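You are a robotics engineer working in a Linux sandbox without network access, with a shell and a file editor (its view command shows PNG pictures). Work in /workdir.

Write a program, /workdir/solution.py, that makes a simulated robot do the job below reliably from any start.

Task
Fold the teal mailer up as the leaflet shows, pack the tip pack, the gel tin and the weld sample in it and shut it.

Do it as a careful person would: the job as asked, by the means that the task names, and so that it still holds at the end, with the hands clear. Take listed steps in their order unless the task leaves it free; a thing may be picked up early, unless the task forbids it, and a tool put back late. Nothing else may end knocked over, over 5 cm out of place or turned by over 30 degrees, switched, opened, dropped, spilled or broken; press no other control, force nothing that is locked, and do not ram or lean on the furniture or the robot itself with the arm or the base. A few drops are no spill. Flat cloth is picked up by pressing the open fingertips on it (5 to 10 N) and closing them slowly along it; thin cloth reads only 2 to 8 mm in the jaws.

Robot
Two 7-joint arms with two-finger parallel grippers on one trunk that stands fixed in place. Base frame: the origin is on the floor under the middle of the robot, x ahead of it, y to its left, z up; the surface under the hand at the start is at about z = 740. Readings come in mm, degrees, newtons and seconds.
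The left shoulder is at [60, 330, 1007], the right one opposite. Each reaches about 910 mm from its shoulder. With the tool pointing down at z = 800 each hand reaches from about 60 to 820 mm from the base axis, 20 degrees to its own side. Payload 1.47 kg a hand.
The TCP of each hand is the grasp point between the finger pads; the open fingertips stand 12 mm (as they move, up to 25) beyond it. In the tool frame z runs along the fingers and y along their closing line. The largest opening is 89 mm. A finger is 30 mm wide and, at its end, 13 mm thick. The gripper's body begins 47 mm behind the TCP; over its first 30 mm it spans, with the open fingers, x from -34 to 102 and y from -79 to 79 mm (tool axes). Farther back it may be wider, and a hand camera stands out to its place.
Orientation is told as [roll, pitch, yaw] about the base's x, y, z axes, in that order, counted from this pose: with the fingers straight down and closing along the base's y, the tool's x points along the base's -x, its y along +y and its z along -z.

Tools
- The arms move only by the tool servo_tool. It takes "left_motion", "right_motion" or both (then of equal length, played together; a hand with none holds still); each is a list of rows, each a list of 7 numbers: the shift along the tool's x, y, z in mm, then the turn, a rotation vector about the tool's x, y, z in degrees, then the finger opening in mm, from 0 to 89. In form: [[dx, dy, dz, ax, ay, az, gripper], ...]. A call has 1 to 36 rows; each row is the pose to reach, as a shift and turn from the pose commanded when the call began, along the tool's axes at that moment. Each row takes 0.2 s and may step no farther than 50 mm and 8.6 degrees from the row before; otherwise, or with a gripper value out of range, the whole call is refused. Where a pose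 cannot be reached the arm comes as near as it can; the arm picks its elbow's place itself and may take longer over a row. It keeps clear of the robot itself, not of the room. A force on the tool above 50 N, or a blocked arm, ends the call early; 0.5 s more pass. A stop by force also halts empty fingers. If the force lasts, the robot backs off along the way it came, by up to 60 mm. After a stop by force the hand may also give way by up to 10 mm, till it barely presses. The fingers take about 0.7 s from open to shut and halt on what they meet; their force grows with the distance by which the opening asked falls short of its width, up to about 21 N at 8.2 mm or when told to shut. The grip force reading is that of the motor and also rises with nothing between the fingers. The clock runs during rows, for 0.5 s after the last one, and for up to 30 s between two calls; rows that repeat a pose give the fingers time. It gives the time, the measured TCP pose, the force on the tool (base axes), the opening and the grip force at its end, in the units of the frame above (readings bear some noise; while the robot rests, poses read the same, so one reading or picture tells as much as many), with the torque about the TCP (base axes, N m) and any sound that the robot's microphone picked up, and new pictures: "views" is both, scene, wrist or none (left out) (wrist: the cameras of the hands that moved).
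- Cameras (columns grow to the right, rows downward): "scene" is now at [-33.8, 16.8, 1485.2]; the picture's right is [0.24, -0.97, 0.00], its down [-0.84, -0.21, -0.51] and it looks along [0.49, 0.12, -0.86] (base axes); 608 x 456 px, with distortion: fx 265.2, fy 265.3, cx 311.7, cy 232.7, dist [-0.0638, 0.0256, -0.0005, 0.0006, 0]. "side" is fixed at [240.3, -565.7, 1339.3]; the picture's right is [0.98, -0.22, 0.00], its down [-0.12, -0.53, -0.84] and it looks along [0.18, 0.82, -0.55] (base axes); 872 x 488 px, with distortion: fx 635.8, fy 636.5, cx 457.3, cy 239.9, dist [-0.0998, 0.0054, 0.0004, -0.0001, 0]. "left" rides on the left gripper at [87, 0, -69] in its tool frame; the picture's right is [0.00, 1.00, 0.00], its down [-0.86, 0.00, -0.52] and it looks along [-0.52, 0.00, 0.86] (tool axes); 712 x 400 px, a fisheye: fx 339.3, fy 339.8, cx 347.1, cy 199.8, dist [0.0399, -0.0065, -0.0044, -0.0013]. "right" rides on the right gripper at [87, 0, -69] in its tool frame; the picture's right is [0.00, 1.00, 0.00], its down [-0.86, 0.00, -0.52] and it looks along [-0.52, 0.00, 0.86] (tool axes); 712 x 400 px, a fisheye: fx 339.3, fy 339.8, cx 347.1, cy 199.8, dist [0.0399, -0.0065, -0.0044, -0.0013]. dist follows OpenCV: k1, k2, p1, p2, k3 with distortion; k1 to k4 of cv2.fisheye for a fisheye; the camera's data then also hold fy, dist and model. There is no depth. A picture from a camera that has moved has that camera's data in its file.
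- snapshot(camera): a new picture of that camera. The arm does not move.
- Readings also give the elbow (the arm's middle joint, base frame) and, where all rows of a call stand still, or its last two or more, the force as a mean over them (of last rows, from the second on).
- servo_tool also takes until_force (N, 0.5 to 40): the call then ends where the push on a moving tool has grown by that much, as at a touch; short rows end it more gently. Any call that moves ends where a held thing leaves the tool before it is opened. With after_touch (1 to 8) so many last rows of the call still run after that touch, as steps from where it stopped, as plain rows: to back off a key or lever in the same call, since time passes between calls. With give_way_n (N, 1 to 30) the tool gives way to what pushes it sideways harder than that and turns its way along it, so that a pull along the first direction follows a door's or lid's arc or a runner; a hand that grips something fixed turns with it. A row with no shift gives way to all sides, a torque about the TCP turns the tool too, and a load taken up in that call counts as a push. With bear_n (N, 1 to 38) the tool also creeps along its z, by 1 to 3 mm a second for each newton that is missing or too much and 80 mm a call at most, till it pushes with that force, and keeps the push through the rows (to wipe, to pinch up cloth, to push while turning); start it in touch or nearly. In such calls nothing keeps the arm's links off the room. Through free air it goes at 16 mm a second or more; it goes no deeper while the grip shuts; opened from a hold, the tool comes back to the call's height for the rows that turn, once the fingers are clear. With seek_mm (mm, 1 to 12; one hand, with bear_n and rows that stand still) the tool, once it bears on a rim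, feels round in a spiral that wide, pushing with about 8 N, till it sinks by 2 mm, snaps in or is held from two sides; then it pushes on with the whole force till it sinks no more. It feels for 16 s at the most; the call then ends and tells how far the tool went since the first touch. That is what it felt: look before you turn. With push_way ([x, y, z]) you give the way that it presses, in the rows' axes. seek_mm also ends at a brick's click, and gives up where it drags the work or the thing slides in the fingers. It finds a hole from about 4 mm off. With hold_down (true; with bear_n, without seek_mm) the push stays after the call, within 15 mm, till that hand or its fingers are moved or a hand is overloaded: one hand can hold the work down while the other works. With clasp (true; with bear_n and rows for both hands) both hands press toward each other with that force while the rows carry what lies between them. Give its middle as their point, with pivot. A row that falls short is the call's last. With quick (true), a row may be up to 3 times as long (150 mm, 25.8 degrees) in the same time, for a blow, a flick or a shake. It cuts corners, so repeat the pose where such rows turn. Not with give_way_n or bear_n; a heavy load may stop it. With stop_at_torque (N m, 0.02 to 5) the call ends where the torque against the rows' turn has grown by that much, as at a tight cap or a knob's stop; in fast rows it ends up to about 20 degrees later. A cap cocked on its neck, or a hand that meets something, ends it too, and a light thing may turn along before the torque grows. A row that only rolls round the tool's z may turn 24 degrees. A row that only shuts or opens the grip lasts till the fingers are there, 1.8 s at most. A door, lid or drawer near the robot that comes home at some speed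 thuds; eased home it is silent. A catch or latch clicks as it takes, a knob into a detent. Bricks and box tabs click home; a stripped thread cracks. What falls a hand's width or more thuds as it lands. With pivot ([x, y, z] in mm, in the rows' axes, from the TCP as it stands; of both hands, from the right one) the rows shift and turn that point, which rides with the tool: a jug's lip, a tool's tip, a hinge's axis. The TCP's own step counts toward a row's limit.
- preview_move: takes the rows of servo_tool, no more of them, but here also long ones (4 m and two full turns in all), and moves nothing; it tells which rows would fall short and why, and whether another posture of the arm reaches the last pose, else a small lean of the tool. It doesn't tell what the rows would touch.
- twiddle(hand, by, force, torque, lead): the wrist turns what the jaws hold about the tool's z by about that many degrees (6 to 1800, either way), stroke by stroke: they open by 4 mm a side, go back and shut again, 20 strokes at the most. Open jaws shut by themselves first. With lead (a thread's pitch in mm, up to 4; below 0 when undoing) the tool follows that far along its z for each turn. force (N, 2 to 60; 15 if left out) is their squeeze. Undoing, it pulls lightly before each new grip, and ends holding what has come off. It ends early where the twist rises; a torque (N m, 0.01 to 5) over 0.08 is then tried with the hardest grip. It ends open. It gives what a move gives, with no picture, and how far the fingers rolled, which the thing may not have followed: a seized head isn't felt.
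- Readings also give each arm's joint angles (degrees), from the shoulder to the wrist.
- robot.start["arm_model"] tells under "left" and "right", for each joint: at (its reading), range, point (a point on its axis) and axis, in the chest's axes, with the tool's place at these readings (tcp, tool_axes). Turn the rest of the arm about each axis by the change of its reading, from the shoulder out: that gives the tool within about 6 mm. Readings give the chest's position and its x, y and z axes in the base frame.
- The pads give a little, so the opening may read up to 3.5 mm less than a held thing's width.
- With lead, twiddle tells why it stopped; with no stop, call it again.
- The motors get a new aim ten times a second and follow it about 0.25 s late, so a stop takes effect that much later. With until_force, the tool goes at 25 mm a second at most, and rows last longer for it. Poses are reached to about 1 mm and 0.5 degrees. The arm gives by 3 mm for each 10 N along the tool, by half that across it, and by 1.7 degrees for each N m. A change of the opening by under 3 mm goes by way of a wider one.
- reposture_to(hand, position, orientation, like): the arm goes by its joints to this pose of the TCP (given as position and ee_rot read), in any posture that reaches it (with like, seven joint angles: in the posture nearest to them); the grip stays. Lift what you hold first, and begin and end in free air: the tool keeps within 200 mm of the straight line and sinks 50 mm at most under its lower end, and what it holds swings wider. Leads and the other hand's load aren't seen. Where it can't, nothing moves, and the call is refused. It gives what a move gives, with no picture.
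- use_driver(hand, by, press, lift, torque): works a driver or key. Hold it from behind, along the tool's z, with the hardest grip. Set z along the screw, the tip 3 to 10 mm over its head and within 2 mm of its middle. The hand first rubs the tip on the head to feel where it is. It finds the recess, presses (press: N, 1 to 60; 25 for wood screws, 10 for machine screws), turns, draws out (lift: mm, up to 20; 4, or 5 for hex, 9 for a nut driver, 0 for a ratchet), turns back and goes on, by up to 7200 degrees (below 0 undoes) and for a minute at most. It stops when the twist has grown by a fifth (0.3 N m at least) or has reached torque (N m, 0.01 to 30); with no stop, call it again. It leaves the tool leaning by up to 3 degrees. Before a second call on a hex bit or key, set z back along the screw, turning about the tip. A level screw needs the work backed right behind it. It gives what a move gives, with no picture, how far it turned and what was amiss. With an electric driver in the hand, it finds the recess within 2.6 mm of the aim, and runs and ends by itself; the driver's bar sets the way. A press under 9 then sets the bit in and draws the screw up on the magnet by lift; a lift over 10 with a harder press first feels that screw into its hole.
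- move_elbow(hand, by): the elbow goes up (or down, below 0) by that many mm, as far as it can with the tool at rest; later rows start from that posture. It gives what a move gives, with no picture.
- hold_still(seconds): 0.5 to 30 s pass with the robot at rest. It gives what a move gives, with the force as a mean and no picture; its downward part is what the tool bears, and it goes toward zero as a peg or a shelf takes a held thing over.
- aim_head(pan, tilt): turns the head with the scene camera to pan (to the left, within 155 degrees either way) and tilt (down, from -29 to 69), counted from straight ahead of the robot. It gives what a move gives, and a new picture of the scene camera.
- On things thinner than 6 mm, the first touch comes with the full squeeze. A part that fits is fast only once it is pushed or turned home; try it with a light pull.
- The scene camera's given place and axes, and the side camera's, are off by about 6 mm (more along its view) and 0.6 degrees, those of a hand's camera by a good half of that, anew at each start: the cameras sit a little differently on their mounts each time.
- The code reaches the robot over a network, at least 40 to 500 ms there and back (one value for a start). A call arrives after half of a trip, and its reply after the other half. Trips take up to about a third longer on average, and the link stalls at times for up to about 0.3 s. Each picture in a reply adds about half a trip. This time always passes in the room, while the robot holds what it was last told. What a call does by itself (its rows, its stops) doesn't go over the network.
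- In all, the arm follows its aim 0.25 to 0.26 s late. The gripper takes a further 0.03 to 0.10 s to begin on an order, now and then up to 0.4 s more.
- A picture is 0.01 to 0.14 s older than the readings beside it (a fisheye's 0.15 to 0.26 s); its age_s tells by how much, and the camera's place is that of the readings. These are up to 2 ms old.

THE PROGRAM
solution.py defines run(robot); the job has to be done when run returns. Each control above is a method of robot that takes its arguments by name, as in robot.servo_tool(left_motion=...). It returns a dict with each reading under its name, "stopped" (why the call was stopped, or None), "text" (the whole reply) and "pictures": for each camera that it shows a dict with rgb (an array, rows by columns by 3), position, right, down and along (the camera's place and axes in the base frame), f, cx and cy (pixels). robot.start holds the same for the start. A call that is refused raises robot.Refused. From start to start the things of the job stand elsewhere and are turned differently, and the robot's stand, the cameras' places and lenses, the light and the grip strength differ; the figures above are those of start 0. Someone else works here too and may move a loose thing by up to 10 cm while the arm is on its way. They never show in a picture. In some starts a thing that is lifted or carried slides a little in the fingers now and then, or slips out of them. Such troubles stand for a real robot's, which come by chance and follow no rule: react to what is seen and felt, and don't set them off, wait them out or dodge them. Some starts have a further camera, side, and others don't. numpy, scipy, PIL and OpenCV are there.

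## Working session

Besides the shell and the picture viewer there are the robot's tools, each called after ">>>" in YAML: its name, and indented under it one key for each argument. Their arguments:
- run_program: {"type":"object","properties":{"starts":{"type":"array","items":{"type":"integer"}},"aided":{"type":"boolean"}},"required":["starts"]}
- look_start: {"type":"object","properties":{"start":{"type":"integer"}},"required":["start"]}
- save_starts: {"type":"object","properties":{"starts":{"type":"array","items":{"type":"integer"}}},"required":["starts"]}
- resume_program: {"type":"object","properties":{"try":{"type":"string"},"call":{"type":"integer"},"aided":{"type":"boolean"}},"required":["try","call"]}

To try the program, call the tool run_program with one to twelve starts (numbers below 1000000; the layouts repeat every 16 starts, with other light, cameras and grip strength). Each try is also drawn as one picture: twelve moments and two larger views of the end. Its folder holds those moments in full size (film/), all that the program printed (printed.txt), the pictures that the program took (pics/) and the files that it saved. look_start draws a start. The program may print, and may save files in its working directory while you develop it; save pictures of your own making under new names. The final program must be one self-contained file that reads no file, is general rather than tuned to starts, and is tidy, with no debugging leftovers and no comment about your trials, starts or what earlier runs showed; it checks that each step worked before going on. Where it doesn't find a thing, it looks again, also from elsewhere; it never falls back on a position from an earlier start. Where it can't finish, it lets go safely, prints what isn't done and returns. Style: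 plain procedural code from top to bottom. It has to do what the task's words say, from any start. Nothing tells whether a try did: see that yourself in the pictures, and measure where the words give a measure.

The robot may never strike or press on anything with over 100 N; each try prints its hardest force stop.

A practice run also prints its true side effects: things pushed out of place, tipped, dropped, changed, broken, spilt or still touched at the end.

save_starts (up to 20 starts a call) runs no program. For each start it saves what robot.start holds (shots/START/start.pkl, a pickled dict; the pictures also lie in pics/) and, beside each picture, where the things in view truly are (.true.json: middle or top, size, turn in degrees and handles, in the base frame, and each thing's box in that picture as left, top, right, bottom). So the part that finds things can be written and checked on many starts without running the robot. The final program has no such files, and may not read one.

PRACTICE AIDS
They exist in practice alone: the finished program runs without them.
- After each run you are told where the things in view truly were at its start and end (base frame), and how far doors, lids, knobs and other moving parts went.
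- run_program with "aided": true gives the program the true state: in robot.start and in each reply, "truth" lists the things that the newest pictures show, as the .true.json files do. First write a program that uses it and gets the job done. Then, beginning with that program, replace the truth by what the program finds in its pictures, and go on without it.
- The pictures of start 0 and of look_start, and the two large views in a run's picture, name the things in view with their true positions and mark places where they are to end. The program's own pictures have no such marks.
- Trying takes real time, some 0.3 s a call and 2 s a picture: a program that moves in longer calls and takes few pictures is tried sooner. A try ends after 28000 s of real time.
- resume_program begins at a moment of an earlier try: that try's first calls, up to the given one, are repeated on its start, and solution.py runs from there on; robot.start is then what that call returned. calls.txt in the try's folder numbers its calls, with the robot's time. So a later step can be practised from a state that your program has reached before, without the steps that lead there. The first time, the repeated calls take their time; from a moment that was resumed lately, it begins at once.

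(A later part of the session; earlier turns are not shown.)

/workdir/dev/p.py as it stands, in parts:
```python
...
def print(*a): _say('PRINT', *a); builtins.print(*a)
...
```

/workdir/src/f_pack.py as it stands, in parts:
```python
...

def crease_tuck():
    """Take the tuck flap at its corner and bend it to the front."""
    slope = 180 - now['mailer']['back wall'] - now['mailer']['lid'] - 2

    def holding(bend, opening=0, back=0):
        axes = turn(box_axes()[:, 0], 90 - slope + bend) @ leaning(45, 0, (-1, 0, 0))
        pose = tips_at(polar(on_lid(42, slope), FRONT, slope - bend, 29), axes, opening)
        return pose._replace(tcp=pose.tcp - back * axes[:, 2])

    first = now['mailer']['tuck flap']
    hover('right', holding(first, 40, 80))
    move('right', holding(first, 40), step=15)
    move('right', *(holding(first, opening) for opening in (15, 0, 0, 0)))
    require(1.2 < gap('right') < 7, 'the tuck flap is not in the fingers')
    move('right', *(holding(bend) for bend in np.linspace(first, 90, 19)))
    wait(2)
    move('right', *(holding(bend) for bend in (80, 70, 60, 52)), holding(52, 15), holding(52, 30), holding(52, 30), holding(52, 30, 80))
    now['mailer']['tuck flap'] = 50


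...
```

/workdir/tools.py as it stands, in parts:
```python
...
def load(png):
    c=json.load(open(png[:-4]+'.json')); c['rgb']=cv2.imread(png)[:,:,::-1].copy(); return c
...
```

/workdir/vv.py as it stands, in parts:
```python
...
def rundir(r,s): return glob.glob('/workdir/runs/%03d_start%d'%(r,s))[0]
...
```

>>> run_program:
  starts: [64,66,68,72,73,75,77,79]
  aided: true

```text
start 64: the program ran to its end; ended at 1416 s after 766 calls; force stops 0; side effects: none; picture: runs/064_start64/film.png
truly, at the start (base frame, mm): teal mailer middle [403.0, 234.0, 741.0], turned -86.0 degrees; tip pack middle [325.0, -50.0, 748.0], turned 165.0 degrees; teal mailer inside top [407.0, 234.0, 743.0], turned -86.0 degrees; gel tin middle [529.0, 3.0, 749.0], turned -124.0 degrees; weld sample middle [588.0, -79.0, 749.0], turned 147.0 degrees; teal mailer right inner wall middle [416.0, 48.0, 741.0], turned to -0.0 degrees (shut 90.0, open 0.0); teal mailer right wall top middle [414.0, 79.0, 741.0], turned to -0.0 degrees (shut 90.0, open 0.0); teal mailer left back ear middle [473.0, 351.0, 741.0], turned to 0.0 degrees (shut 90.0, open 0.0); teal mailer left outer wall middle [394.0, 356.0, 741.0], turned to -0.0 degrees (shut 90.0, open 0.0); teal mailer left wall top middle [392.0, 388.0, 741.0], turned to -0.0 degrees (shut 90.0, open 0.0); teal mailer left inner wall middle [389.0, 419.0, 741.0], turned to -0.0 degrees (shut 90.0, open 0.0); teal mailer right outer wall middle [412.0, 111.0, 741.0], turned to -0.0 degrees (shut 90.0, open 0.0); teal mailer left lid wing middle [555.0, 348.0, 741.0], turned to 0.0 degrees (shut 90.0, open 0.0); teal mailer right back ear middle [490.0, 127.0, 741.0], turned to 0.0 degrees (shut 90.0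, open 0.0); teal mailer back wall middle [483.0, 239.0, 741.0], turned to -0.0 degrees (shut 90.0, open 0.0); teal mailer left front ear middle [316.0, 340.0, 741.0], turned to -0.0 degrees (shut 90.0, open 0.0)
truly, at the end (base frame, mm): teal mailer middle [373.0, 239.0, 741.0], turned -111.0 degrees; tip pack middle [388.0, 281.0, 751.0], turned 158.0 degrees; teal mailer inside top [377.0, 237.0, 743.0], turned -111.0 degrees; gel tin middle [356.0, 199.0, 752.0], turned -90.0 degrees; weld sample middle [373.0, 242.0, 752.0], turned 159.0 degrees; teal mailer tuck flap middle [322.0, 259.0, 858.0], turned to 43.2 degrees (shut 90.0, open 0.0); teal mailer lid middle [383.0, 235.0, 830.0], turned to 51.1 degrees (shut 90.0, open 0.0); teal mailer right lid wing middle [341.0, 164.0, 813.0], turned to 92.4 degrees (shut 90.0, open 0.0); teal mailer left lid wing middle [400.0, 316.0, 813.0], turned to 91.7 degrees (shut 90.0, open 0.0); teal mailer right wall top middle [340.0, 155.0, 800.0], turned to 82.5 degrees (shut 90.0, open 0.0); teal mailer front wall middle [325.0, 258.0, 770.0], turned to 89.1 degrees (shut 90.0, open 0.0); teal mailer left wall top middle [406.0, 323.0, 800.0], turned to 79.0 degrees (shut 90.0, open 0.0); teal mailer right front ear middle [313.0, 166.0, 769.0], turned to 89.4 degrees (shut 90.0, open 0.0); teal mailer right inner wall middle [341.0, 158.0, 772.0], turned to 96.7 degrees (shut 90.0, open 0.0); teal mailer right outer wall middle [339.0, 152.0, 771.0], turned to 89.6 degrees (shut 90.0, open 0.0); teal mailer back wall middle [420.0, 220.0, 771.0], turned to 91.3 degrees (shut 90.0, open 0.0)
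truly, parts that move: teal mailer right inner wall turns from 90 (shut) to 0 (open) degrees: -0 at the start, -5 to 112.1 on the way, 96.7 at the end; teal mailer right wall top turns from 90 (shut) to 0 (open) degrees: -0 at the start, -0.5 to 93.4 on the way, 82.5 at the end; teal mailer left back ear turns from 90 (shut) to 0 (open) degrees: 0 at the start, -25.5 to 142.4 on the way, 89.5 at the end; teal mailer left outer wall turns from 90 (shut) to 0 (open) degrees: -0 at the start, -0.1 to 90.5 on the way, 89.6 at the end; teal mailer left wall top turns from 90 (shut) to 0 (open) degrees: -0 at the start, -0 to 90.8 on the way, 79 at the end; teal mailer left inner wall turns from 90 (shut) to 0 (open) degrees: -0 at the start, -5.5 to 110.7 on the way, 100.1 at the end; teal mailer right outer wall turns from 90 (shut) to 0 (open) degrees: -0 at the start, -0.3 to 90.5 on the way, 89.6 at the end; teal mailer left lid wing turns from 90 (shut) to 0 (open) degrees: 0 at the start, 0 to 160.9 on the way, 91.7 at the end
shut_lid: the lid stands at 51 degrees
Not done: the left hand cannot reach its place.

start 66: the program ran to its end; ended at 1173 s after 809 calls; force stops 0; side effects: none; picture: runs/064_start66/film.png
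truly, at the start (base frame, mm): teal mailer middle [339.0, 164.0, 741.0], turned -103.0 degrees; tip pack middle [440.0, -152.0, 748.0], turned 7.0 degrees; teal mailer inside top [343.0, 163.0, 743.0], turned -103.0 degrees; gel tin middle [531.0, -38.0, 749.0], turned 91.0 degrees; weld sample middle [264.0, -149.0, 749.0], turned 100.0 degrees; teal mailer back wall middle [418.0, 146.0, 741.0], turned to -0.0 degrees (shut 90.0, open 0.0); teal mailer left back ear middle [441.0, 256.0, 741.0], turned to 0.0 degrees (shut 90.0, open 0.0); teal mailer left outer wall middle [366.0, 283.0, 741.0], turned to -0.0 degrees (shut 90.0, open 0.0); teal mailer lid middle [495.0, 129.0, 741.0], turned to -0.0 degrees (shut 90.0, open 0.0); teal mailer left lid wing middle [518.0, 229.0, 741.0], turned to 0.0 degrees (shut 90.0, open 0.0); teal mailer left wall top middle [373.0, 315.0, 741.0], turned to -0.0 degrees (shut 90.0, open 0.0); teal mailer left inner wall middle [380.0, 345.0, 741.0], turned to -0.0 degrees (shut 90.0, open 0.0); teal mailer front wall middle [261.0, 181.0, 741.0], turned to 0.0 degrees (shut 90.0, open 0.0); teal mailer left front ear middle [287.0, 291.0, 741.0], turned to -0.0 degrees (shut 90.0, open 0.0); teal mailer right back ear middle [392.0, 37.0, 741.0], turned to 0.0 degrees (shut 90.0, open 0.0); teal mailer tuck flap middle [568.0, 112.0, 741.0], turned to -0.0 degrees (shut 90.0, open 0.0)
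truly, at the end (base frame, mm): teal mailer middle [375.0, 252.0, 741.0], turned -109.0 degrees; tip pack middle [391.0, 294.0, 751.0], turned 161.0 degrees; teal mailer inside top [379.0, 251.0, 743.0], turned -109.0 degrees; gel tin middle [361.0, 210.0, 752.0], turned 134.0 degrees; weld sample middle [372.0, 256.0, 752.0], turned 161.0 degrees; teal mailer left wall top middle [404.0, 338.0, 800.0], turned to 78.6 degrees (shut 90.0, open 0.0); practice torch middle [366.0, 620.0, 801.0], turned -90.0 degrees; teal mailer left front ear middle [374.0, 348.0, 771.0], turned to 89.4 degrees (shut 90.0, open 0.0); teal mailer left lid wing middle [402.0, 329.0, 776.0], turned to 90.6 degrees (shut 90.0, open 0.0); teal mailer left outer wall middle [405.0, 341.0, 771.0], turned to 89.6 degrees (shut 90.0, open 0.0); teal mailer left inner wall middle [403.0, 334.0, 773.0], turned to 100.5 degrees (shut 90.0, open 0.0); teal mailer left back ear middle [431.0, 328.0, 769.0], turned to 89.5 degrees (shut 90.0, open 0.0); teal mailer lid middle [375.0, 252.0, 797.0], turned to 91.3 degrees (shut 90.0, open 0.0); teal mailer front wall middle [323.0, 270.0, 770.0], turned to 83.7 degrees (shut 90.0, open 0.0); teal mailer tuck flap middle [329.0, 268.0, 769.0], turned to 88.1 degrees (shut 90.0, open 0.0); teal mailer back wall middle [423.0, 236.0, 771.0], turned to 91.3 degrees (shut 90.0, open 0.0)
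truly, parts that move: teal mailer back wall turns from 90 (shut) to 0 (open) degrees: -0 at the start, -0 to 145.9 on the way, 91.3 at the end; teal mailer left back ear turns from 90 (shut) to 0 (open) degrees: 0 at the start, -22.2 to 144.3 on the way, 89.5 at the end; teal mailer left outer wall turns from 90 (shut) to 0 (open) degrees: -0 at the start, -0.1 to 90.6 on the way, 89.6 at the end; teal mailer lid turns from 90 (shut) to 0 (open) degrees: -0 at the start, -3.1 to 91.3 on the way, 91.3 at the end; teal mailer left lid wing turns from 90 (shut) to 0 (open) degrees: 0 at the start, 0 to 165.7 on the way, 90.6 at the end; teal mailer left wall top turns from 90 (shut) to 0 (open) degrees: -0 at the start, -0.2 to 90 on the way, 78.6 at the end; teal mailer left inner wall turns from 90 (shut) to 0 (open) degrees: -0 at the start, -4.8 to 112.8 on the way, 100.5 at the end; teal mailer front wall turns from 90 (shut) to 0 (open) degrees: 0 at the start, 0 to 147.1 on the way, 83.7 at the end
The mailer is folded, packed and shut.

start 68: the program ran to its end; ended at 1008 s after 630 calls; force stops 0; side effects: none; picture: runs/064_start68/film.png
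truly, at the start (base frame, mm): teal mailer middle [413.0, 117.0, 741.0], turned -61.0 degrees; tip pack middle [434.0, -178.0, 748.0], turned 100.0 degrees; teal mailer inside top [416.0, 119.0, 743.0], turned -61.0 degrees; gel tin middle [403.0, -300.0, 749.0], turned -118.0 degrees; weld sample middle [608.0, -246.0, 749.0], turned -131.0 degrees; teal mailer front wall middle [343.0, 78.0, 741.0], turned to 0.0 degrees (shut 90.0, open 0.0); teal mailer left front ear middle [289.0, 176.0, 741.0], turned to -0.0 degrees (shut 90.0, open 0.0); teal mailer back wall middle [483.0, 157.0, 741.0], turned to -0.0 degrees (shut 90.0, open 0.0); teal mailer right front ear middle [399.0, -20.0, 741.0], turned to -0.0 degrees (shut 90.0, open 0.0); teal mailer left outer wall middle [353.0, 224.0, 741.0], turned to -0.0 degrees (shut 90.0, open 0.0); teal mailer right outer wall middle [473.0, 10.0, 741.0], turned to -0.0 degrees (shut 90.0, open 0.0); teal mailer left wall top middle [337.0, 252.0, 741.0], turned to -0.0 degrees (shut 90.0, open 0.0); teal mailer left back ear middle [426.0, 254.0, 741.0], turned to 0.0 degrees (shut 90.0, open 0.0); teal mailer right wall top middle [489.0, -18.0, 741.0], turned to -0.0 degrees (shut 90.0, open 0.0); teal mailer right back ear middle [537.0, 58.0, 741.0], turned to 0.0 degrees (shut 90.0, open 0.0); teal mailer right inner wall middle [504.0, -45.0, 741.0], turned to -0.0 degrees (shut 90.0, open 0.0)
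truly, at the end (base frame, mm): teal mailer middle [383.0, 226.0, 742.0], turned -113.0 degrees; tip pack middle [434.0, -178.0, 748.0], turned 100.0 degrees; teal mailer inside top [387.0, 224.0, 743.0], turned -113.0 degrees; gel tin middle [403.0, -300.0, 749.0], turned -118.0 degrees; weld sample middle [608.0, -246.0, 749.0], turned -131.0 degrees; teal mailer tuck flap middle [447.0, 199.0, 924.0], turned to 1.0 degrees (shut 90.0, open 0.0); teal mailer left lid wing middle [481.0, 297.0, 849.0], turned to 0.1 degrees (shut 90.0, open 0.0); teal mailer right lid wing middle [401.0, 107.0, 849.0], turned to 0.3 degrees (shut 90.0, open 0.0); teal mailer left inner wall middle [423.0, 320.0, 801.0], turned to 70.1 degrees (shut 90.0, open 0.0); teal mailer lid middle [441.0, 202.0, 849.0], turned to 0.6 degrees (shut 90.0, open 0.0); teal mailer left wall top middle [433.0, 345.0, 790.0], turned to 42.3 degrees (shut 90.0, open 0.0); teal mailer left front ear middle [391.0, 322.0, 770.0], turned to 85.9 degrees (shut 90.0, open 0.0); teal mailer left back ear middle [449.0, 299.0, 771.0], turned to 81.7 degrees (shut 90.0, open 0.0); teal mailer left outer wall middle [427.0, 329.0, 764.0], turned to 51.6 degrees (shut 90.0, open 0.0); teal mailer right back ear middle [377.0, 127.0, 771.0], turned to 79.5 degrees (shut 90.0, open 0.0); teal mailer right front ear middle [319.0, 152.0, 770.0], turned to 83.0 degrees (shut 90.0, open 0.0)
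truly, parts that move: teal mailer front wall turns from 90 (shut) to 0 (open) degrees: 0 at the start, 0 to 148 on the way, 87.4 at the end; teal mailer left front ear turns from 90 (shut) to 0 (open) degrees: -0 at the start, -32.4 to 152.7 on the way, 85.9 at the end; teal mailer back wall turns from 90 (shut) to 0 (open) degrees: -0 at the start, -0 to 145.4 on the way, 82.2 at the end; teal mailer right front ear turns from 90 (shut) to 0 (open) degrees: -0 at the start, -32.4 to 148.3 on the way, 83 at the end; teal mailer left outer wall turns from 90 (shut) to 0 (open) degrees: -0 at the start, -0.1 to 90.5 on the way, 51.6 at the end; teal mailer right outer wall turns from 90 (shut) to 0 (open) degrees: -0 at the start, -4.8 to 3.7 on the way, 0 at the end; teal mailer left wall top turns from 90 (shut) to 0 (open) degrees: -0 at the start, -0.5 to 82.7 on the way, 42.3 at the end; teal mailer left back ear turns from 90 (shut) to 0 (open) degrees: 0 at the start, -20.8 to 142.4 on the way, 81.7 at the end
fold_side: the tab of the left wall did not click
fold_side: the tab of the left wall did not click
fold_side: the tab of the left wall did not click
Not done: the tab of the left wall did not click.

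start 72: the program ran to its end; ended at 1346 s after 771 calls; force stops 0; side effects: none; picture: runs/064_start72/film.png
truly, at the start (base frame, mm): teal mailer middle [325.0, 281.0, 741.0], turned -91.0 degrees; tip pack middle [623.0, 97.0, 748.0], turned 41.0 degrees; teal mailer inside top [329.0, 281.0, 743.0], turned -91.0 degrees; gel tin middle [642.0, -60.0, 749.0], turned -179.0 degrees; weld sample middle [447.0, -34.0, 749.0], turned -133.0 degrees; teal mailer left back ear middle [405.0, 392.0, 741.0], turned to 0.0 degrees (shut 90.0, open 0.0); teal mailer left lid wing middle [486.0, 382.0, 741.0], turned to 0.0 degrees (shut 90.0, open 0.0); teal mailer left outer wall middle [326.0, 403.0, 741.0], turned to -0.0 degrees (shut 90.0, open 0.0); teal mailer left wall top middle [326.0, 436.0, 741.0], turned to -0.0 degrees (shut 90.0, open 0.0); teal mailer lid middle [484.0, 279.0, 741.0], turned to -0.0 degrees (shut 90.0, open 0.0); teal mailer back wall middle [405.0, 280.0, 741.0], turned to -0.0 degrees (shut 90.0, open 0.0); teal mailer left inner wall middle [327.0, 467.0, 741.0], turned to -0.0 degrees (shut 90.0, open 0.0); teal mailer right inner wall middle [323.0, 94.0, 741.0], turned to 0.0 degrees (shut 90.0, open 0.0); teal mailer tuck flap middle [559.0, 278.0, 741.0], turned to -0.0 degrees (shut 90.0, open 0.0); teal mailer right back ear middle [403.0, 167.0, 741.0], turned to 0.0 degrees (shut 90.0, open 0.0); teal mailer right lid wing middle [483.0, 176.0, 741.0], turned to 0.0 degrees (shut 90.0, open 0.0)
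truly, at the end (base frame, mm): teal mailer middle [382.0, 279.0, 741.0], turned -104.0 degrees; tip pack middle [394.0, 323.0, 751.0], turned 164.0 degrees; teal mailer inside top [386.0, 278.0, 743.0], turned -104.0 degrees; gel tin middle [370.0, 235.0, 752.0], turned -130.0 degrees; weld sample middle [384.0, 280.0, 752.0], turned -14.0 degrees; teal mailer tuck flap middle [330.0, 292.0, 857.0], turned to 47.1 degrees (shut 90.0, open 0.0); teal mailer lid middle [392.0, 276.0, 830.0], turned to 50.8 degrees (shut 90.0, open 0.0); teal mailer right lid wing middle [360.0, 201.0, 814.0], turned to 92.9 degrees (shut 90.0, open 0.0); teal mailer left lid wing middle [399.0, 358.0, 814.0], turned to 92.7 degrees (shut 90.0, open 0.0); teal mailer right wall top middle [360.0, 192.0, 800.0], turned to 79.9 degrees (shut 90.0, open 0.0); teal mailer front wall middle [332.0, 292.0, 770.0], turned to 89.2 degrees (shut 90.0, open 0.0); teal mailer left wall top middle [404.0, 367.0, 800.0], turned to 78.3 degrees (shut 90.0, open 0.0); teal mailer right front ear middle [332.0, 199.0, 769.0], turned to 89.4 degrees (shut 90.0, open 0.0); teal mailer right inner wall middle [361.0, 195.0, 773.0], turned to 99.3 degrees (shut 90.0, open 0.0); teal mailer right outer wall middle [359.0, 188.0, 771.0], turned to 89.6 degrees (shut 90.0, open 0.0); teal mailer back wall middle [431.0, 267.0, 771.0], turned to 91.3 degrees (shut 90.0, open 0.0)
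truly, parts that move: teal mailer left back ear turns from 90 (shut) to 0 (open) degrees: 0 at the start, -23.2 to 144.2 on the way, 89.5 at the end; teal mailer left lid wing turns from 90 (shut) to 0 (open) degrees: 0 at the start, 0 to 162.6 on the way, 92.7 at the end; teal mailer left outer wall turns from 90 (shut) to 0 (open) degrees: -0 at the start, -0.1 to 90.5 on the way, 89.6 at the end; teal mailer left wall top turns from 90 (shut) to 0 (open) degrees: -0 at the start, -0 to 89.8 on the way, 78.3 at the end; teal mailer lid turns from 90 (shut) to 0 (open) degrees: -0 at the start, -3.4 to 85.1 on the way, 50.8 at the end; teal mailer back wall turns from 90 (shut) to 0 (open) degrees: -0 at the start, -0 to 146.3 on the way, 91.3 at the end; teal mailer left inner wall turns from 90 (shut) to 0 (open) degrees: -0 at the start, -7.9 to 119 on the way, 100.8 at the end; teal mailer right inner wall turns from 90 (shut) to 0 (open) degrees: 0 at the start, -5.5 to 116.4 on the way, 99.3 at the end
shut_lid: the lid stands at 51 degrees
Not done: the left hand cannot reach its place.

start 73: the program ran to its end; ended at 1430 s after 807 calls; force stops 0; side effects: none; picture: runs/064_start73/film.png
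truly, at the start (base frame, mm): teal mailer middle [339.0, 279.0, 741.0], turned -72.0 degrees; tip pack middle [280.0, -48.0, 748.0], turned 10.0 degrees; teal mailer inside top [343.0, 280.0, 743.0], turned -72.0 degrees; gel tin middle [336.0, -122.0, 749.0], turned -141.0 degrees; weld sample middle [524.0, -73.0, 749.0], turned -49.0 degrees; teal mailer left lid wing middle [458.0, 427.0, 741.0], turned to 0.0 degrees (shut 90.0, open 0.0); teal mailer left back ear middle [379.0, 410.0, 741.0], turned to 0.0 degrees (shut 90.0, open 0.0); teal mailer lid middle [490.0, 328.0, 741.0], turned to -0.0 degrees (shut 90.0, open 0.0); teal mailer tuck flap middle [562.0, 352.0, 741.0], turned to -0.0 degrees (shut 90.0, open 0.0); teal mailer back wall middle [416.0, 304.0, 741.0], turned to -0.0 degrees (shut 90.0, open 0.0); practice torch middle [366.0, 670.0, 801.0], turned -90.0 degrees; teal mailer left outer wall middle [301.0, 395.0, 741.0], turned to -0.0 degrees (shut 90.0, open 0.0); teal mailer left wall top middle [291.0, 426.0, 741.0], turned to -0.0 degrees (shut 90.0, open 0.0); teal mailer right inner wall middle [397.0, 102.0, 741.0], turned to -0.0 degrees (shut 90.0, open 0.0); teal mailer left inner wall middle [281.0, 456.0, 741.0], turned to -0.0 degrees (shut 90.0, open 0.0); teal mailer right wall top middle [387.0, 132.0, 741.0], turned to -0.0 degrees (shut 90.0, open 0.0)
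truly, at the end (base frame, mm): teal mailer middle [372.0, 232.0, 741.0], turned -113.0 degrees; tip pack middle [390.0, 274.0, 751.0], turned -24.0 degrees; teal mailer inside top [376.0, 231.0, 743.0], turned -113.0 degrees; gel tin middle [355.0, 192.0, 752.0], turned -110.0 degrees; weld sample middle [372.0, 235.0, 752.0], turned -23.0 degrees; teal mailer tuck flap middle [322.0, 253.0, 858.0], turned to 42.9 degrees (shut 90.0, open 0.0); teal mailer lid middle [382.0, 228.0, 830.0], turned to 50.9 degrees (shut 90.0, open 0.0); teal mailer right lid wing middle [338.0, 159.0, 814.0], turned to 92.8 degrees (shut 90.0, open 0.0); teal mailer left lid wing middle [401.0, 308.0, 814.0], turned to 92.9 degrees (shut 90.0, open 0.0); teal mailer right wall top middle [337.0, 149.0, 800.0], turned to 79.0 degrees (shut 90.0, open 0.0); teal mailer front wall middle [324.0, 253.0, 770.0], turned to 88.2 degrees (shut 90.0, open 0.0); teal mailer left wall top middle [407.0, 315.0, 800.0], turned to 81.0 degrees (shut 90.0, open 0.0); teal mailer right front ear middle [309.0, 161.0, 770.0], turned to 89.4 degrees (shut 90.0, open 0.0); teal mailer right inner wall middle [338.0, 153.0, 773.0], turned to 100.1 degrees (shut 90.0, open 0.0); teal mailer right outer wall middle [336.0, 146.0, 771.0], turned to 89.6 degrees (shut 90.0, open 0.0); teal mailer left back ear middle [433.0, 304.0, 769.0], turned to 89.5 degrees (shut 90.0, open 0.0)
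truly, parts that move: teal mailer left lid wing turns from 90 (shut) to 0 (open) degrees: 0 at the start, 0 to 162.8 on the way, 92.9 at the end; teal mailer left back ear turns from 90 (shut) to 0 (open) degrees: 0 at the start, -24.3 to 144.1 on the way, 89.5 at the end; teal mailer lid turns from 90 (shut) to 0 (open) degrees: -0 at the start, -3.4 to 85.1 on the way, 50.9 at the end; teal mailer tuck flap turns from 90 (shut) to 0 (open) degrees: -0 at the start, -0 to 90.5 on the way, 42.9 at the end; teal mailer back wall turns from 90 (shut) to 0 (open) degrees: -0 at the start, -0 to 146.7 on the way, 91.3 at the end; teal mailer left outer wall turns from 90 (shut) to 0 (open) degrees: -0 at the start, -0.1 to 90.5 on the way, 89.6 at the end; teal mailer left wall top turns from 90 (shut) to 0 (open) degrees: -0 at the start, -0 to 91.1 on the way, 81 at the end; teal mailer right inner wall turns from 90 (shut) to 0 (open) degrees: -0 at the start, -2.6 to 116.3 on the way, 100.1 at the end
shut_lid: the lid stands at 51 degrees
Not done: the left hand cannot reach its place.

start 75: the program ran to its end; ended at 1155 s after 778 calls; force stops 0; side effects: none; picture: runs/064_start75/film.png
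truly, at the start (base frame, mm): teal mailer middle [367.0, 165.0, 741.0], turned -90.0 degrees; tip pack middle [251.0, -191.0, 748.0], turned -174.0 degrees; teal mailer inside top [371.0, 165.0, 743.0], turned -90.0 degrees; gel tin middle [353.0, -122.0, 749.0], turned 15.0 degrees; weld sample middle [273.0, -77.0, 749.0], turned -141.0 degrees; teal mailer back wall middle [447.0, 165.0, 741.0], turned to -0.0 degrees (shut 90.0, open 0.0); teal mailer lid middle [526.0, 166.0, 741.0], turned to -0.0 degrees (shut 90.0, open 0.0); teal mailer left back ear middle [445.0, 278.0, 741.0], turned to 0.0 degrees (shut 90.0, open 0.0); teal mailer right back ear middle [446.0, 53.0, 741.0], turned to 0.0 degrees (shut 90.0, open 0.0); teal mailer right inner wall middle [367.0, -21.0, 741.0], turned to -0.0 degrees (shut 90.0, open 0.0); teal mailer left outer wall middle [366.0, 287.0, 741.0], turned to -0.0 degrees (shut 90.0, open 0.0); teal mailer left lid wing middle [526.0, 269.0, 741.0], turned to 0.0 degrees (shut 90.0, open 0.0); teal mailer right outer wall middle [367.0, 42.0, 741.0], turned to -0.0 degrees (shut 90.0, open 0.0); teal mailer right lid wing middle [527.0, 63.0, 741.0], turned to 0.0 degrees (shut 90.0, open 0.0); teal mailer front wall middle [286.0, 165.0, 741.0], turned to 0.0 degrees (shut 90.0, open 0.0); teal mailer left wall top middle [366.0, 320.0, 741.0], turned to -0.0 degrees (shut 90.0, open 0.0)
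truly, at the end (base frame, mm): teal mailer middle [368.0, 224.0, 741.0], turned -113.0 degrees; tip pack middle [384.0, 266.0, 751.0], turned 156.0 degrees; teal mailer inside top [372.0, 223.0, 743.0], turned -113.0 degrees; gel tin middle [350.0, 183.0, 752.0], turned 46.0 degrees; weld sample middle [366.0, 227.0, 752.0], turned -23.0 degrees; teal mailer tuck flap middle [320.0, 245.0, 861.0], turned to 43.4 degrees (shut 90.0, open 0.0); teal mailer lid middle [379.0, 220.0, 831.0], turned to 49.3 degrees (shut 90.0, open 0.0); teal mailer right lid wing middle [334.0, 150.0, 815.0], turned to 91.4 degrees (shut 90.0, open 0.0); teal mailer left lid wing middle [398.0, 300.0, 815.0], turned to 90.2 degrees (shut 90.0, open 0.0); teal mailer right wall top middle [333.0, 141.0, 800.0], turned to 81.5 degrees (shut 90.0, open 0.0); teal mailer left wall top middle [403.0, 307.0, 800.0], turned to 77.4 degrees (shut 90.0, open 0.0); teal mailer front wall middle [317.0, 246.0, 770.0], turned to 82.1 degrees (shut 90.0, open 0.0); teal mailer right front ear middle [303.0, 154.0, 772.0], turned to 89.8 degrees (shut 90.0, open 0.0); teal mailer right inner wall middle [334.0, 145.0, 772.0], turned to 97.8 degrees (shut 90.0, open 0.0); teal mailer right outer wall middle [332.0, 138.0, 771.0], turned to 89.6 degrees (shut 90.0, open 0.0); teal mailer left front ear middle [372.0, 320.0, 772.0], turned to 89.7 degrees (shut 90.0, open 0.0)
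truly, parts that move: teal mailer back wall turns from 90 (shut) to 0 (open) degrees: -0 at the start, -0 to 146.4 on the way, 91.3 at the end; teal mailer lid turns from 90 (shut) to 0 (open) degrees: -0 at the start, -3.6 to 83.7 on the way, 49.3 at the end; teal mailer left back ear turns from 90 (shut) to 0 (open) degrees: 0 at the start, -23.6 to 143.9 on the way, 89.5 at the end; teal mailer right back ear turns from 90 (shut) to 0 (open) degrees: 0 at the start, -23.6 to 143.5 on the way, 89.5 at the end; teal mailer right inner wall turns from 90 (shut) to 0 (open) degrees: -0 at the start, -5.5 to 112.7 on the way, 97.8 at the end; teal mailer left outer wall turns from 90 (shut) to 0 (open) degrees: -0 at the start, -0.1 to 90.5 on the way, 89.6 at the end; teal mailer left lid wing turns from 90 (shut) to 0 (open) degrees: 0 at the start, 0 to 160.3 on the way, 90.2 at the end; teal mailer right outer wall turns from 90 (shut) to 0 (open) degrees: -0 at the start, -0.1 to 90.7 on the way, 89.6 at the end
shut_lid: the lid stands at 49 degrees
Not done: the left hand cannot reach its place.

start 77: the program ran to its end; ended at 1302 s after 802 calls; force stops 0; side effects: none; picture: runs/064_start77/film.png
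truly, at the start (base frame, mm): teal mailer middle [322.0, 253.0, 741.0], turned -81.0 degrees; tip pack middle [559.0, -61.0, 748.0], turned 146.0 degrees; teal mailer inside top [326.0, 253.0, 743.0], turned -81.0 degrees; gel tin middle [412.0, -13.0, 749.0], turned 152.0 degrees; weld sample middle [265.0, -24.0, 749.0], turned -129.0 degrees; teal mailer left lid wing middle [463.0, 380.0, 741.0], turned to 0.0 degrees (shut 90.0, open 0.0); teal mailer left back ear middle [382.0, 376.0, 741.0], turned to 0.0 degrees (shut 90.0, open 0.0); teal mailer right inner wall middle [351.0, 69.0, 741.0], turned to -0.0 degrees (shut 90.0, open 0.0); teal mailer lid middle [479.0, 278.0, 741.0], turned to -0.0 degrees (shut 90.0, open 0.0); teal mailer back wall middle [401.0, 265.0, 741.0], turned to -0.0 degrees (shut 90.0, open 0.0); teal mailer right wall top middle [346.0, 100.0, 741.0], turned to -0.0 degrees (shut 90.0, open 0.0); teal mailer tuck flap middle [553.0, 290.0, 741.0], turned to -0.0 degrees (shut 90.0, open 0.0); teal mailer left outer wall middle [302.0, 373.0, 741.0], turned to -0.0 degrees (shut 90.0, open 0.0); teal mailer right back ear middle [418.0, 154.0, 741.0], turned to 0.0 degrees (shut 90.0, open 0.0); teal mailer left wall top middle [297.0, 405.0, 741.0], turned to -0.0 degrees (shut 90.0, open 0.0); teal mailer right outer wall middle [341.0, 132.0, 741.0], turned to -0.0 degrees (shut 90.0, open 0.0)
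truly, at the end (base frame, mm): teal mailer middle [373.0, 255.0, 741.0], turned -109.0 degrees; tip pack middle [390.0, 298.0, 751.0], turned 160.0 degrees; teal mailer inside top [377.0, 253.0, 743.0], turned -109.0 degrees; gel tin middle [360.0, 213.0, 752.0], turned -179.0 degrees; weld sample middle [374.0, 256.0, 752.0], turned -20.0 degrees; teal mailer tuck flap middle [324.0, 272.0, 861.0], turned to 43.3 degrees (shut 90.0, open 0.0); teal mailer lid middle [384.0, 251.0, 831.0], turned to 49.1 degrees (shut 90.0, open 0.0); teal mailer right lid wing middle [345.0, 179.0, 815.0], turned to 92.7 degrees (shut 90.0, open 0.0); teal mailer left lid wing middle [398.0, 331.0, 815.0], turned to 94.4 degrees (shut 90.0, open 0.0); teal mailer right wall top middle [344.0, 169.0, 800.0], turned to 82.0 degrees (shut 90.0, open 0.0); teal mailer front wall middle [321.0, 273.0, 770.0], turned to 82.3 degrees (shut 90.0, open 0.0); teal mailer left wall top middle [403.0, 340.0, 800.0], turned to 77.3 degrees (shut 90.0, open 0.0); teal mailer right front ear middle [313.0, 180.0, 772.0], turned to 89.7 degrees (shut 90.0, open 0.0); teal mailer right inner wall middle [345.0, 173.0, 772.0], turned to 97.2 degrees (shut 90.0, open 0.0); teal mailer right outer wall middle [343.0, 166.0, 771.0], turned to 89.6 degrees (shut 90.0, open 0.0); teal mailer back wall middle [421.0, 238.0, 771.0], turned to 91.3 degrees (shut 90.0, open 0.0)
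truly, parts that move: teal mailer left lid wing turns from 90 (shut) to 0 (open) degrees: 0 at the start, 0 to 164.7 on the way, 94.4 at the end; teal mailer left back ear turns from 90 (shut) to 0 (open) degrees: 0 at the start, -22.1 to 144.2 on the way, 89.5 at the end; teal mailer right inner wall turns from 90 (shut) to 0 (open) degrees: -0 at the start, -6 to 111.6 on the way, 97.2 at the end; teal mailer lid turns from 90 (shut) to 0 (open) degrees: -0 at the start, -3.4 to 83.6 on the way, 49.1 at the end; teal mailer back wall turns from 90 (shut) to 0 (open) degrees: -0 at the start, -0 to 146 on the way, 91.3 at the end; teal mailer right wall top turns from 90 (shut) to 0 (open) degrees: -0 at the start, -0.5 to 90.3 on the way, 82 at the end; teal mailer tuck flap turns from 90 (shut) to 0 (open) degrees: -0 at the start, -0 to 94 on the way, 43.3 at the end; teal mailer left outer wall turns from 90 (shut) to 0 (open) degrees: -0 at the start, -0.1 to 90.5 on the way, 89.7 at the end
shut_lid: the lid stands at 49 degrees
Not done: the left hand cannot reach its place.

start 79: the program ran to its end; ended at 1116 s after 649 calls; force stops 0; side effects: none; picture: runs/064_start79/film.png
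truly, at the start (base frame, mm): teal mailer middle [353.0, 271.0, 741.0], turned -76.0 degrees; tip pack middle [348.0, -20.0, 748.0], turned 45.0 degrees; teal mailer inside top [357.0, 272.0, 743.0], turned -76.0 degrees; gel tin middle [620.0, -38.0, 749.0], turned -23.0 degrees; weld sample middle [495.0, 57.0, 749.0], turned -20.0 degrees; teal mailer left lid wing middle [483.0, 409.0, 741.0], turned to 0.0 degrees (shut 90.0, open 0.0); teal mailer left back ear middle [403.0, 399.0, 741.0], turned to 0.0 degrees (shut 90.0, open 0.0); teal mailer right inner wall middle [397.0, 90.0, 741.0], turned to -0.0 degrees (shut 90.0, open 0.0); teal mailer right wall top middle [389.0, 120.0, 741.0], turned to -0.0 degrees (shut 90.0, open 0.0); teal mailer left wall top middle [316.0, 421.0, 741.0], turned to -0.0 degrees (shut 90.0, open 0.0); teal mailer left outer wall middle [324.0, 390.0, 741.0], turned to -0.0 degrees (shut 90.0, open 0.0); teal mailer lid middle [508.0, 309.0, 741.0], turned to -0.0 degrees (shut 90.0, open 0.0); teal mailer left inner wall middle [309.0, 452.0, 741.0], turned to -0.0 degrees (shut 90.0, open 0.0); teal mailer back wall middle [431.0, 290.0, 741.0], turned to -0.0 degrees (shut 90.0, open 0.0); teal mailer right outer wall middle [382.0, 152.0, 741.0], turned to -0.0 degrees (shut 90.0, open 0.0); teal mailer tuck flap middle [581.0, 326.0, 741.0], turned to -0.0 degrees (shut 90.0, open 0.0)
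truly, at the end (base frame, mm): teal mailer middle [415.0, 275.0, 741.0], turned -104.0 degrees; tip pack middle [427.0, 317.0, 751.0], turned 165.0 degrees; teal mailer inside top [419.0, 274.0, 743.0], turned -104.0 degrees; gel tin middle [402.0, 233.0, 752.0], turned 27.0 degrees; weld sample middle [495.0, 57.0, 749.0], turned -20.0 degrees; teal mailer lid middle [476.0, 260.0, 849.0], turned to 0.7 degrees (shut 90.0, open 0.0); teal mailer right wall top middle [393.0, 187.0, 800.0], turned to 84.0 degrees (shut 90.0, open 0.0); teal mailer front wall middle [364.0, 288.0, 770.0], turned to 88.6 degrees (shut 90.0, open 0.0); teal mailer right inner wall middle [394.0, 191.0, 772.0], turned to 95.3 degrees (shut 90.0, open 0.0); teal mailer right lid wing middle [451.0, 160.0, 849.0], turned to 0.3 degrees (shut 90.0, open 0.0); teal mailer tuck flap middle [482.0, 258.0, 924.0], turned to 1.0 degrees (shut 90.0, open 0.0); teal mailer right front ear middle [364.0, 195.0, 770.0], turned to 89.4 degrees (shut 90.0, open 0.0); teal mailer right outer wall middle [392.0, 184.0, 771.0], turned to 89.5 degrees (shut 90.0, open 0.0); teal mailer back wall middle [468.0, 262.0, 770.0], turned to 83.7 degrees (shut 90.0, open 0.0); teal mailer right back ear middle [424.0, 180.0, 771.0], turned to 89.4 degrees (shut 90.0, open 0.0); teal mailer left wall top middle [437.0, 363.0, 800.0], turned to 81.8 degrees (shut 90.0, open 0.0)
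truly, parts that move: teal mailer left lid wing turns from 90 (shut) to 0 (open) degrees: 0 at the start, 0 to 0.1 on the way, 0.1 at the end; teal mailer left back ear turns from 90 (shut) to 0 (open) degrees: 0 at the start, -23.9 to 143.3 on the way, 89.4 at the end; teal mailer right inner wall turns from 90 (shut) to 0 (open) degrees: -0 at the start, -2.8 to 114.6 on the way, 95.3 at the end; teal mailer right wall top turns from 90 (shut) to 0 (open) degrees: -0 at the start, -2.5 to 91 on the way, 84 at the end; teal mailer left wall top turns from 90 (shut) to 0 (open) degrees: -0 at the start, -1.3 to 88 on the way, 81.8 at the end; teal mailer left outer wall turns from 90 (shut) to 0 (open) degrees: -0 at the start, -0.1 to 90.5 on the way, 89.5 at the end; teal mailer lid turns from 90 (shut) to 0 (open) degrees: -0 at the start, -0.2 to 12 on the way, 0.7 at the end; teal mailer left inner wall turns from 90 (shut) to 0 (open) degrees: -0 at the start, -3.8 to 118.5 on the way, 97.4 at the end
pack: the right hand cannot reach its place
Not done: the right hand cannot reach its place.
```

```bash
cd /workdir; for s in 66 64 75; do echo "=== $s"; ./lg2 64 $s "checkpoint fold_wing_left" "PRINT" | grep -v "posture" | sed -e 's/shut_lid/sl/g; s/crease_tuck/ct/' | cut -c1-130; done
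```

```text
=== 66
== checkpoint fold_wing_L 1077.9 real 1858 err [0. 0. 0.] {L bk ear:-8, R bk ear:-10}
1109 sl l [-18 83 30] F [-2 2 6] g 89.6 gf2 e2.8 
1110 sl l [-16 67 29] F [0 2 1] g 89.0 e1.7 
1118 ct<sl r [42 54 188] F [1 0 -1] g 40.1 e0.6 
1120 ct<sl r [42 53 188] F [1 0 0] g 3.1 gf25 e0.3 lid:0 
1124 ct<sl r [42 25 159] F [0 -1 2] g 3.2 gf25 e0.5 tuck flap:91 
1130 ct<sl r [96 -17 211] F [0 0 1] g 29.9 e3.9 y:251 
1140 sl r [1 48 189] F [-1 0 0] g 25.1 e1.3 
1146 sl r [-1 -28 77] F [1 -1 3] g 39.2 gf6 e2.3 bk:91, lid:71, tuck flap:104, x:382 
1148 sl r [0 -56 67] F [0 0 2] g 69.8 e0.5 fr:84, lid:87, tuck flap:92, x:375, yaw:-109 
1149 bear<sl r [0 -56 67] F [0 1 3] g 69.8 e1.8 
1150 bear<sl r [0 -55 62] F [0 0 2] g 69.8 e1.0 lid:91, tuck flap:88 
1151 bear<sl r [0 -54 61] F [1 1 6] g 70.6 gf3 e3.8 
1155 sl r [0 -55 78] F [0 0 0] g 69.4 e1.4 
1156 sl r [2 -56 195] F [-1 0 0] g 69.4 e3.2 
1158 sl l [-115 107 149] F [0 1 0] g 88.6 e2.4 
== checkpoint sl 1160.0 real 2022 err [0. 0. 0.] {L bk ear:-8, R bk ear:-10}
PRINT The mailer is folded, packed and shut.
=== 64
== checkpoint fold_wing_L 1308.3 real 2077 err [0. 0. 0.] {L bk ear:-9, R bk ear:-7}
1346 sl l [-17 85 30] F [-2 2 3] g 89.9 e2.8 
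1347 sl l [-16 69 30] F [0 2 3] g 89.2 e1.5 
1358 ct<sl r [41 55 189] F [0 0 1] g 40.0 e1.0 
1360 ct<sl r [42 56 189] F [0 0 1] g 2.8 gf24 e0.8 lid:1 
1365 ct<sl r [42 27 160] F [1 -1 2] g 2.8 gf25 e0.6 tuck flap:90 
1372 ct<sl r [99 -11 212] F [0 0 1] g 30.1 e1.1 
1384 sl r [0 46 189] F [-1 0 1] g 24.9 e1.3 
1390 sl r [0 -33 77] F [-1 -5 4] g 38.9 gf3 e6.4 bk:91, lid:72, tuck flap:87, x:377, y:237, yaw:-110 
1393 sl r [1 -57 70] F [-1 1 4] g 70.3 e2.8 lid:85, tuck flap:51, x:373, y:239 
1394 bear<sl r [1 -57 69] F [2 1 5] g 70.3 e3.4 tuck flap:48 
1395 bear<sl r [1 -56 68] F [2 1 7] g 70.9 gf3 e4.8 tuck flap:45 
1401 sl r [0 -57 83] F [1 -1 2] g 69.8 e0.7 lid:74, tuck flap:43 
1402 sl r [0 -56 202] F [0 0 0] g 69.8 e1.1 lid:51 
1404 sl l [-114 105 148] F [0 1 0] g 88.7 e2.7 
WARN lid 51.1 84
PRINT sl:the lid stands at 51 degrees
=== 75
== checkpoint fold_wing_L 1066.6 real 1862 err [0. 0. 0.] {L bk ear:-9, R bk ear:-9}
1097 sl l [-16 82 31] F [-2 1 4] g 89.3 e1.3 
1098 sl l [-15 68 30] F [-1 1 3] g 89.3 e0.3 
1108 ct<sl r [42 53 188] F [0 0 0] g 40.1 e0.8 
1109 ct<sl r [41 52 188] F [1 0 1] g 3.5 gf25 e0.6 lid:0 
1114 ct<sl r [42 24 159] F [2 -2 2] g 3.5 gf25 e0.5 tuck flap:90 
1120 ct<sl r [99 -14 210] F [0 1 1] g 30.1 e1.1 
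1129 sl r [0 46 189] F [0 -1 0] g 24.9 e0.9 
1135 sl r [-2 -30 89] F [8 -2 21] g 41.7 gf10 e15.2 fr:82, bk:91, lid:60, tuck flap:94, x:376 
1138 sl r [0 -55 70] F [1 1 6] g 71.1 gf2 e3.4 lid:83, tuck flap:42, x:368, y:224 
1138 bear<sl r [0 -54 70] F [2 1 6] g 71.1 gf2 e3.7 tuck flap:40 
1139 bear<sl r [0 -55 70] F [1 1 7] g 71.1 gf3 e4.0 
1143 sl r [1 -56 86] F [0 0 0] g 70.4 e0.4 lid:70, tuck flap:43 
1145 sl r [0 -56 206] F [-1 0 0] g 70.4 e0.2 lid:49 
1146 sl l [-114 106 151] F [0 1 0] g 88.4 e1.0 
WARN lid 49.3 84
PRINT sl:the lid stands at 49 degrees
```

```bash
cd /workdir; for s in 72 73 77; do echo "=== $s"; ./lg2 64 $s "checkpoint fold_wing_left" "PRINT" | grep -v "posture" | sed -e 's/shut_lid/sl/g; s/crease_tuck/ct/' | cut -c1-130 | grep -A2 "sl r \[.* 189\]"; done; python3 - <<'E'
from vv import *
for s in (64,66,72,73,75,77):
    f=sorted(glob.glob(rundir(64,s)+'/v*look-shut_lid*'))[2]; d=pickle.load(open(f,'rb')); t=d['true']
    print(s,{k:round(t[k],1) for k in ('front wall','back wall','lid','tuck flap','left lid wing','right lid wing','left wall top','right wall top')})
E
./lg2 64 64 "checkpoint fold_wing_left" | tail -8; ./lg2 64 79 "checkpoint pack_gel" | head -20
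```

```text
=== 72
=== 73
1378 ct<sl r [41 55 189] F [2 0 2] g 2.7 gf25 e1.5 lid:1 
1383 ct<sl r [42 26 160] F [1 -2 1] g 3.2 gf25 e0.7 tuck flap:90, x:378 
1390 ct<sl r [97 -12 212] F [0 0 0] g 30.0 e1.3 lid:0 
1401 sl r [1 46 189] F [0 0 0] g 24.7 e1.0 lid:1 
1407 sl r [0 -33 76] F [0 -4 5] g 39.5 gf4 e5.9 bk:91, lid:72, tuck flap:85, x:381, y:229 
1410 sl r [1 -56 69] F [-1 3 4] g 71.5 e1.9 lid:84, tuck flap:49, x:373, y:232, yaw:-113 
=== 77
64 {'front wall': 87.1, 'back wall': 88.2, 'lid': 0.3, 'tuck flap': 49.9, 'left lid wing': 91.8, 'right lid wing': 92.5, 'left wall top': 79.1, 'right wall top': 82.7}
66 {'front wall': 85.4, 'back wall': 88.8, 'lid': -0.9, 'tuck flap': 49.7, 'left lid wing': 90.6, 'right lid wing': 91.9, 'left wall top': 78.7, 'right wall top': 82.0}
72 {'front wall': 88.3, 'back wall': 88.4, 'lid': 0.6, 'tuck flap': 49.7, 'left lid wing': 92.8, 'right lid wing': 92.9, 'left wall top': 78.4, 'right wall top': 79.9}
73 {'front wall': 87.1, 'back wall': 88.3, 'lid': -0.5, 'tuck flap': 49.8, 'left lid wing': 92.9, 'right lid wing': 92.8, 'left wall top': 81.1, 'right wall top': 79.1}
75 {'front wall': 85.8, 'back wall': 89.1, 'lid': 0.7, 'tuck flap': 49.0, 'left lid wing': 90.3, 'right lid wing': 91.5, 'left wall top': 77.5, 'right wall top': 81.6}
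77 {'front wall': 87.8, 'back wall': 88.6, 'lid': -0.5, 'tuck flap': 49.8, 'left lid wing': 94.5, 'right lid wing': 92.7, 'left wall top': 77.4, 'right wall top': 82.1}
1404 shut_lid l [-114 105 148] F [0 1 0] g 88.7 e2.7 
WARN lid 51.1 84
PRINT shut_lid:the lid stands at 51 degrees
1408 let_go l [-115 106 149] F [-1 0 0] g 88.7 e0.0 
1410 let_go l [-139 138 194] F [1 0 -1] g 88.7 e1.6 
1412 let_go r [0 -56 206] F [0 0 0] g 82.0 e1.0 
1414 let_go r [16 -56 265] F [0 0 0] g 82.0 e1.2 
PRINT Not done:the L hand cannot reach its place.
```

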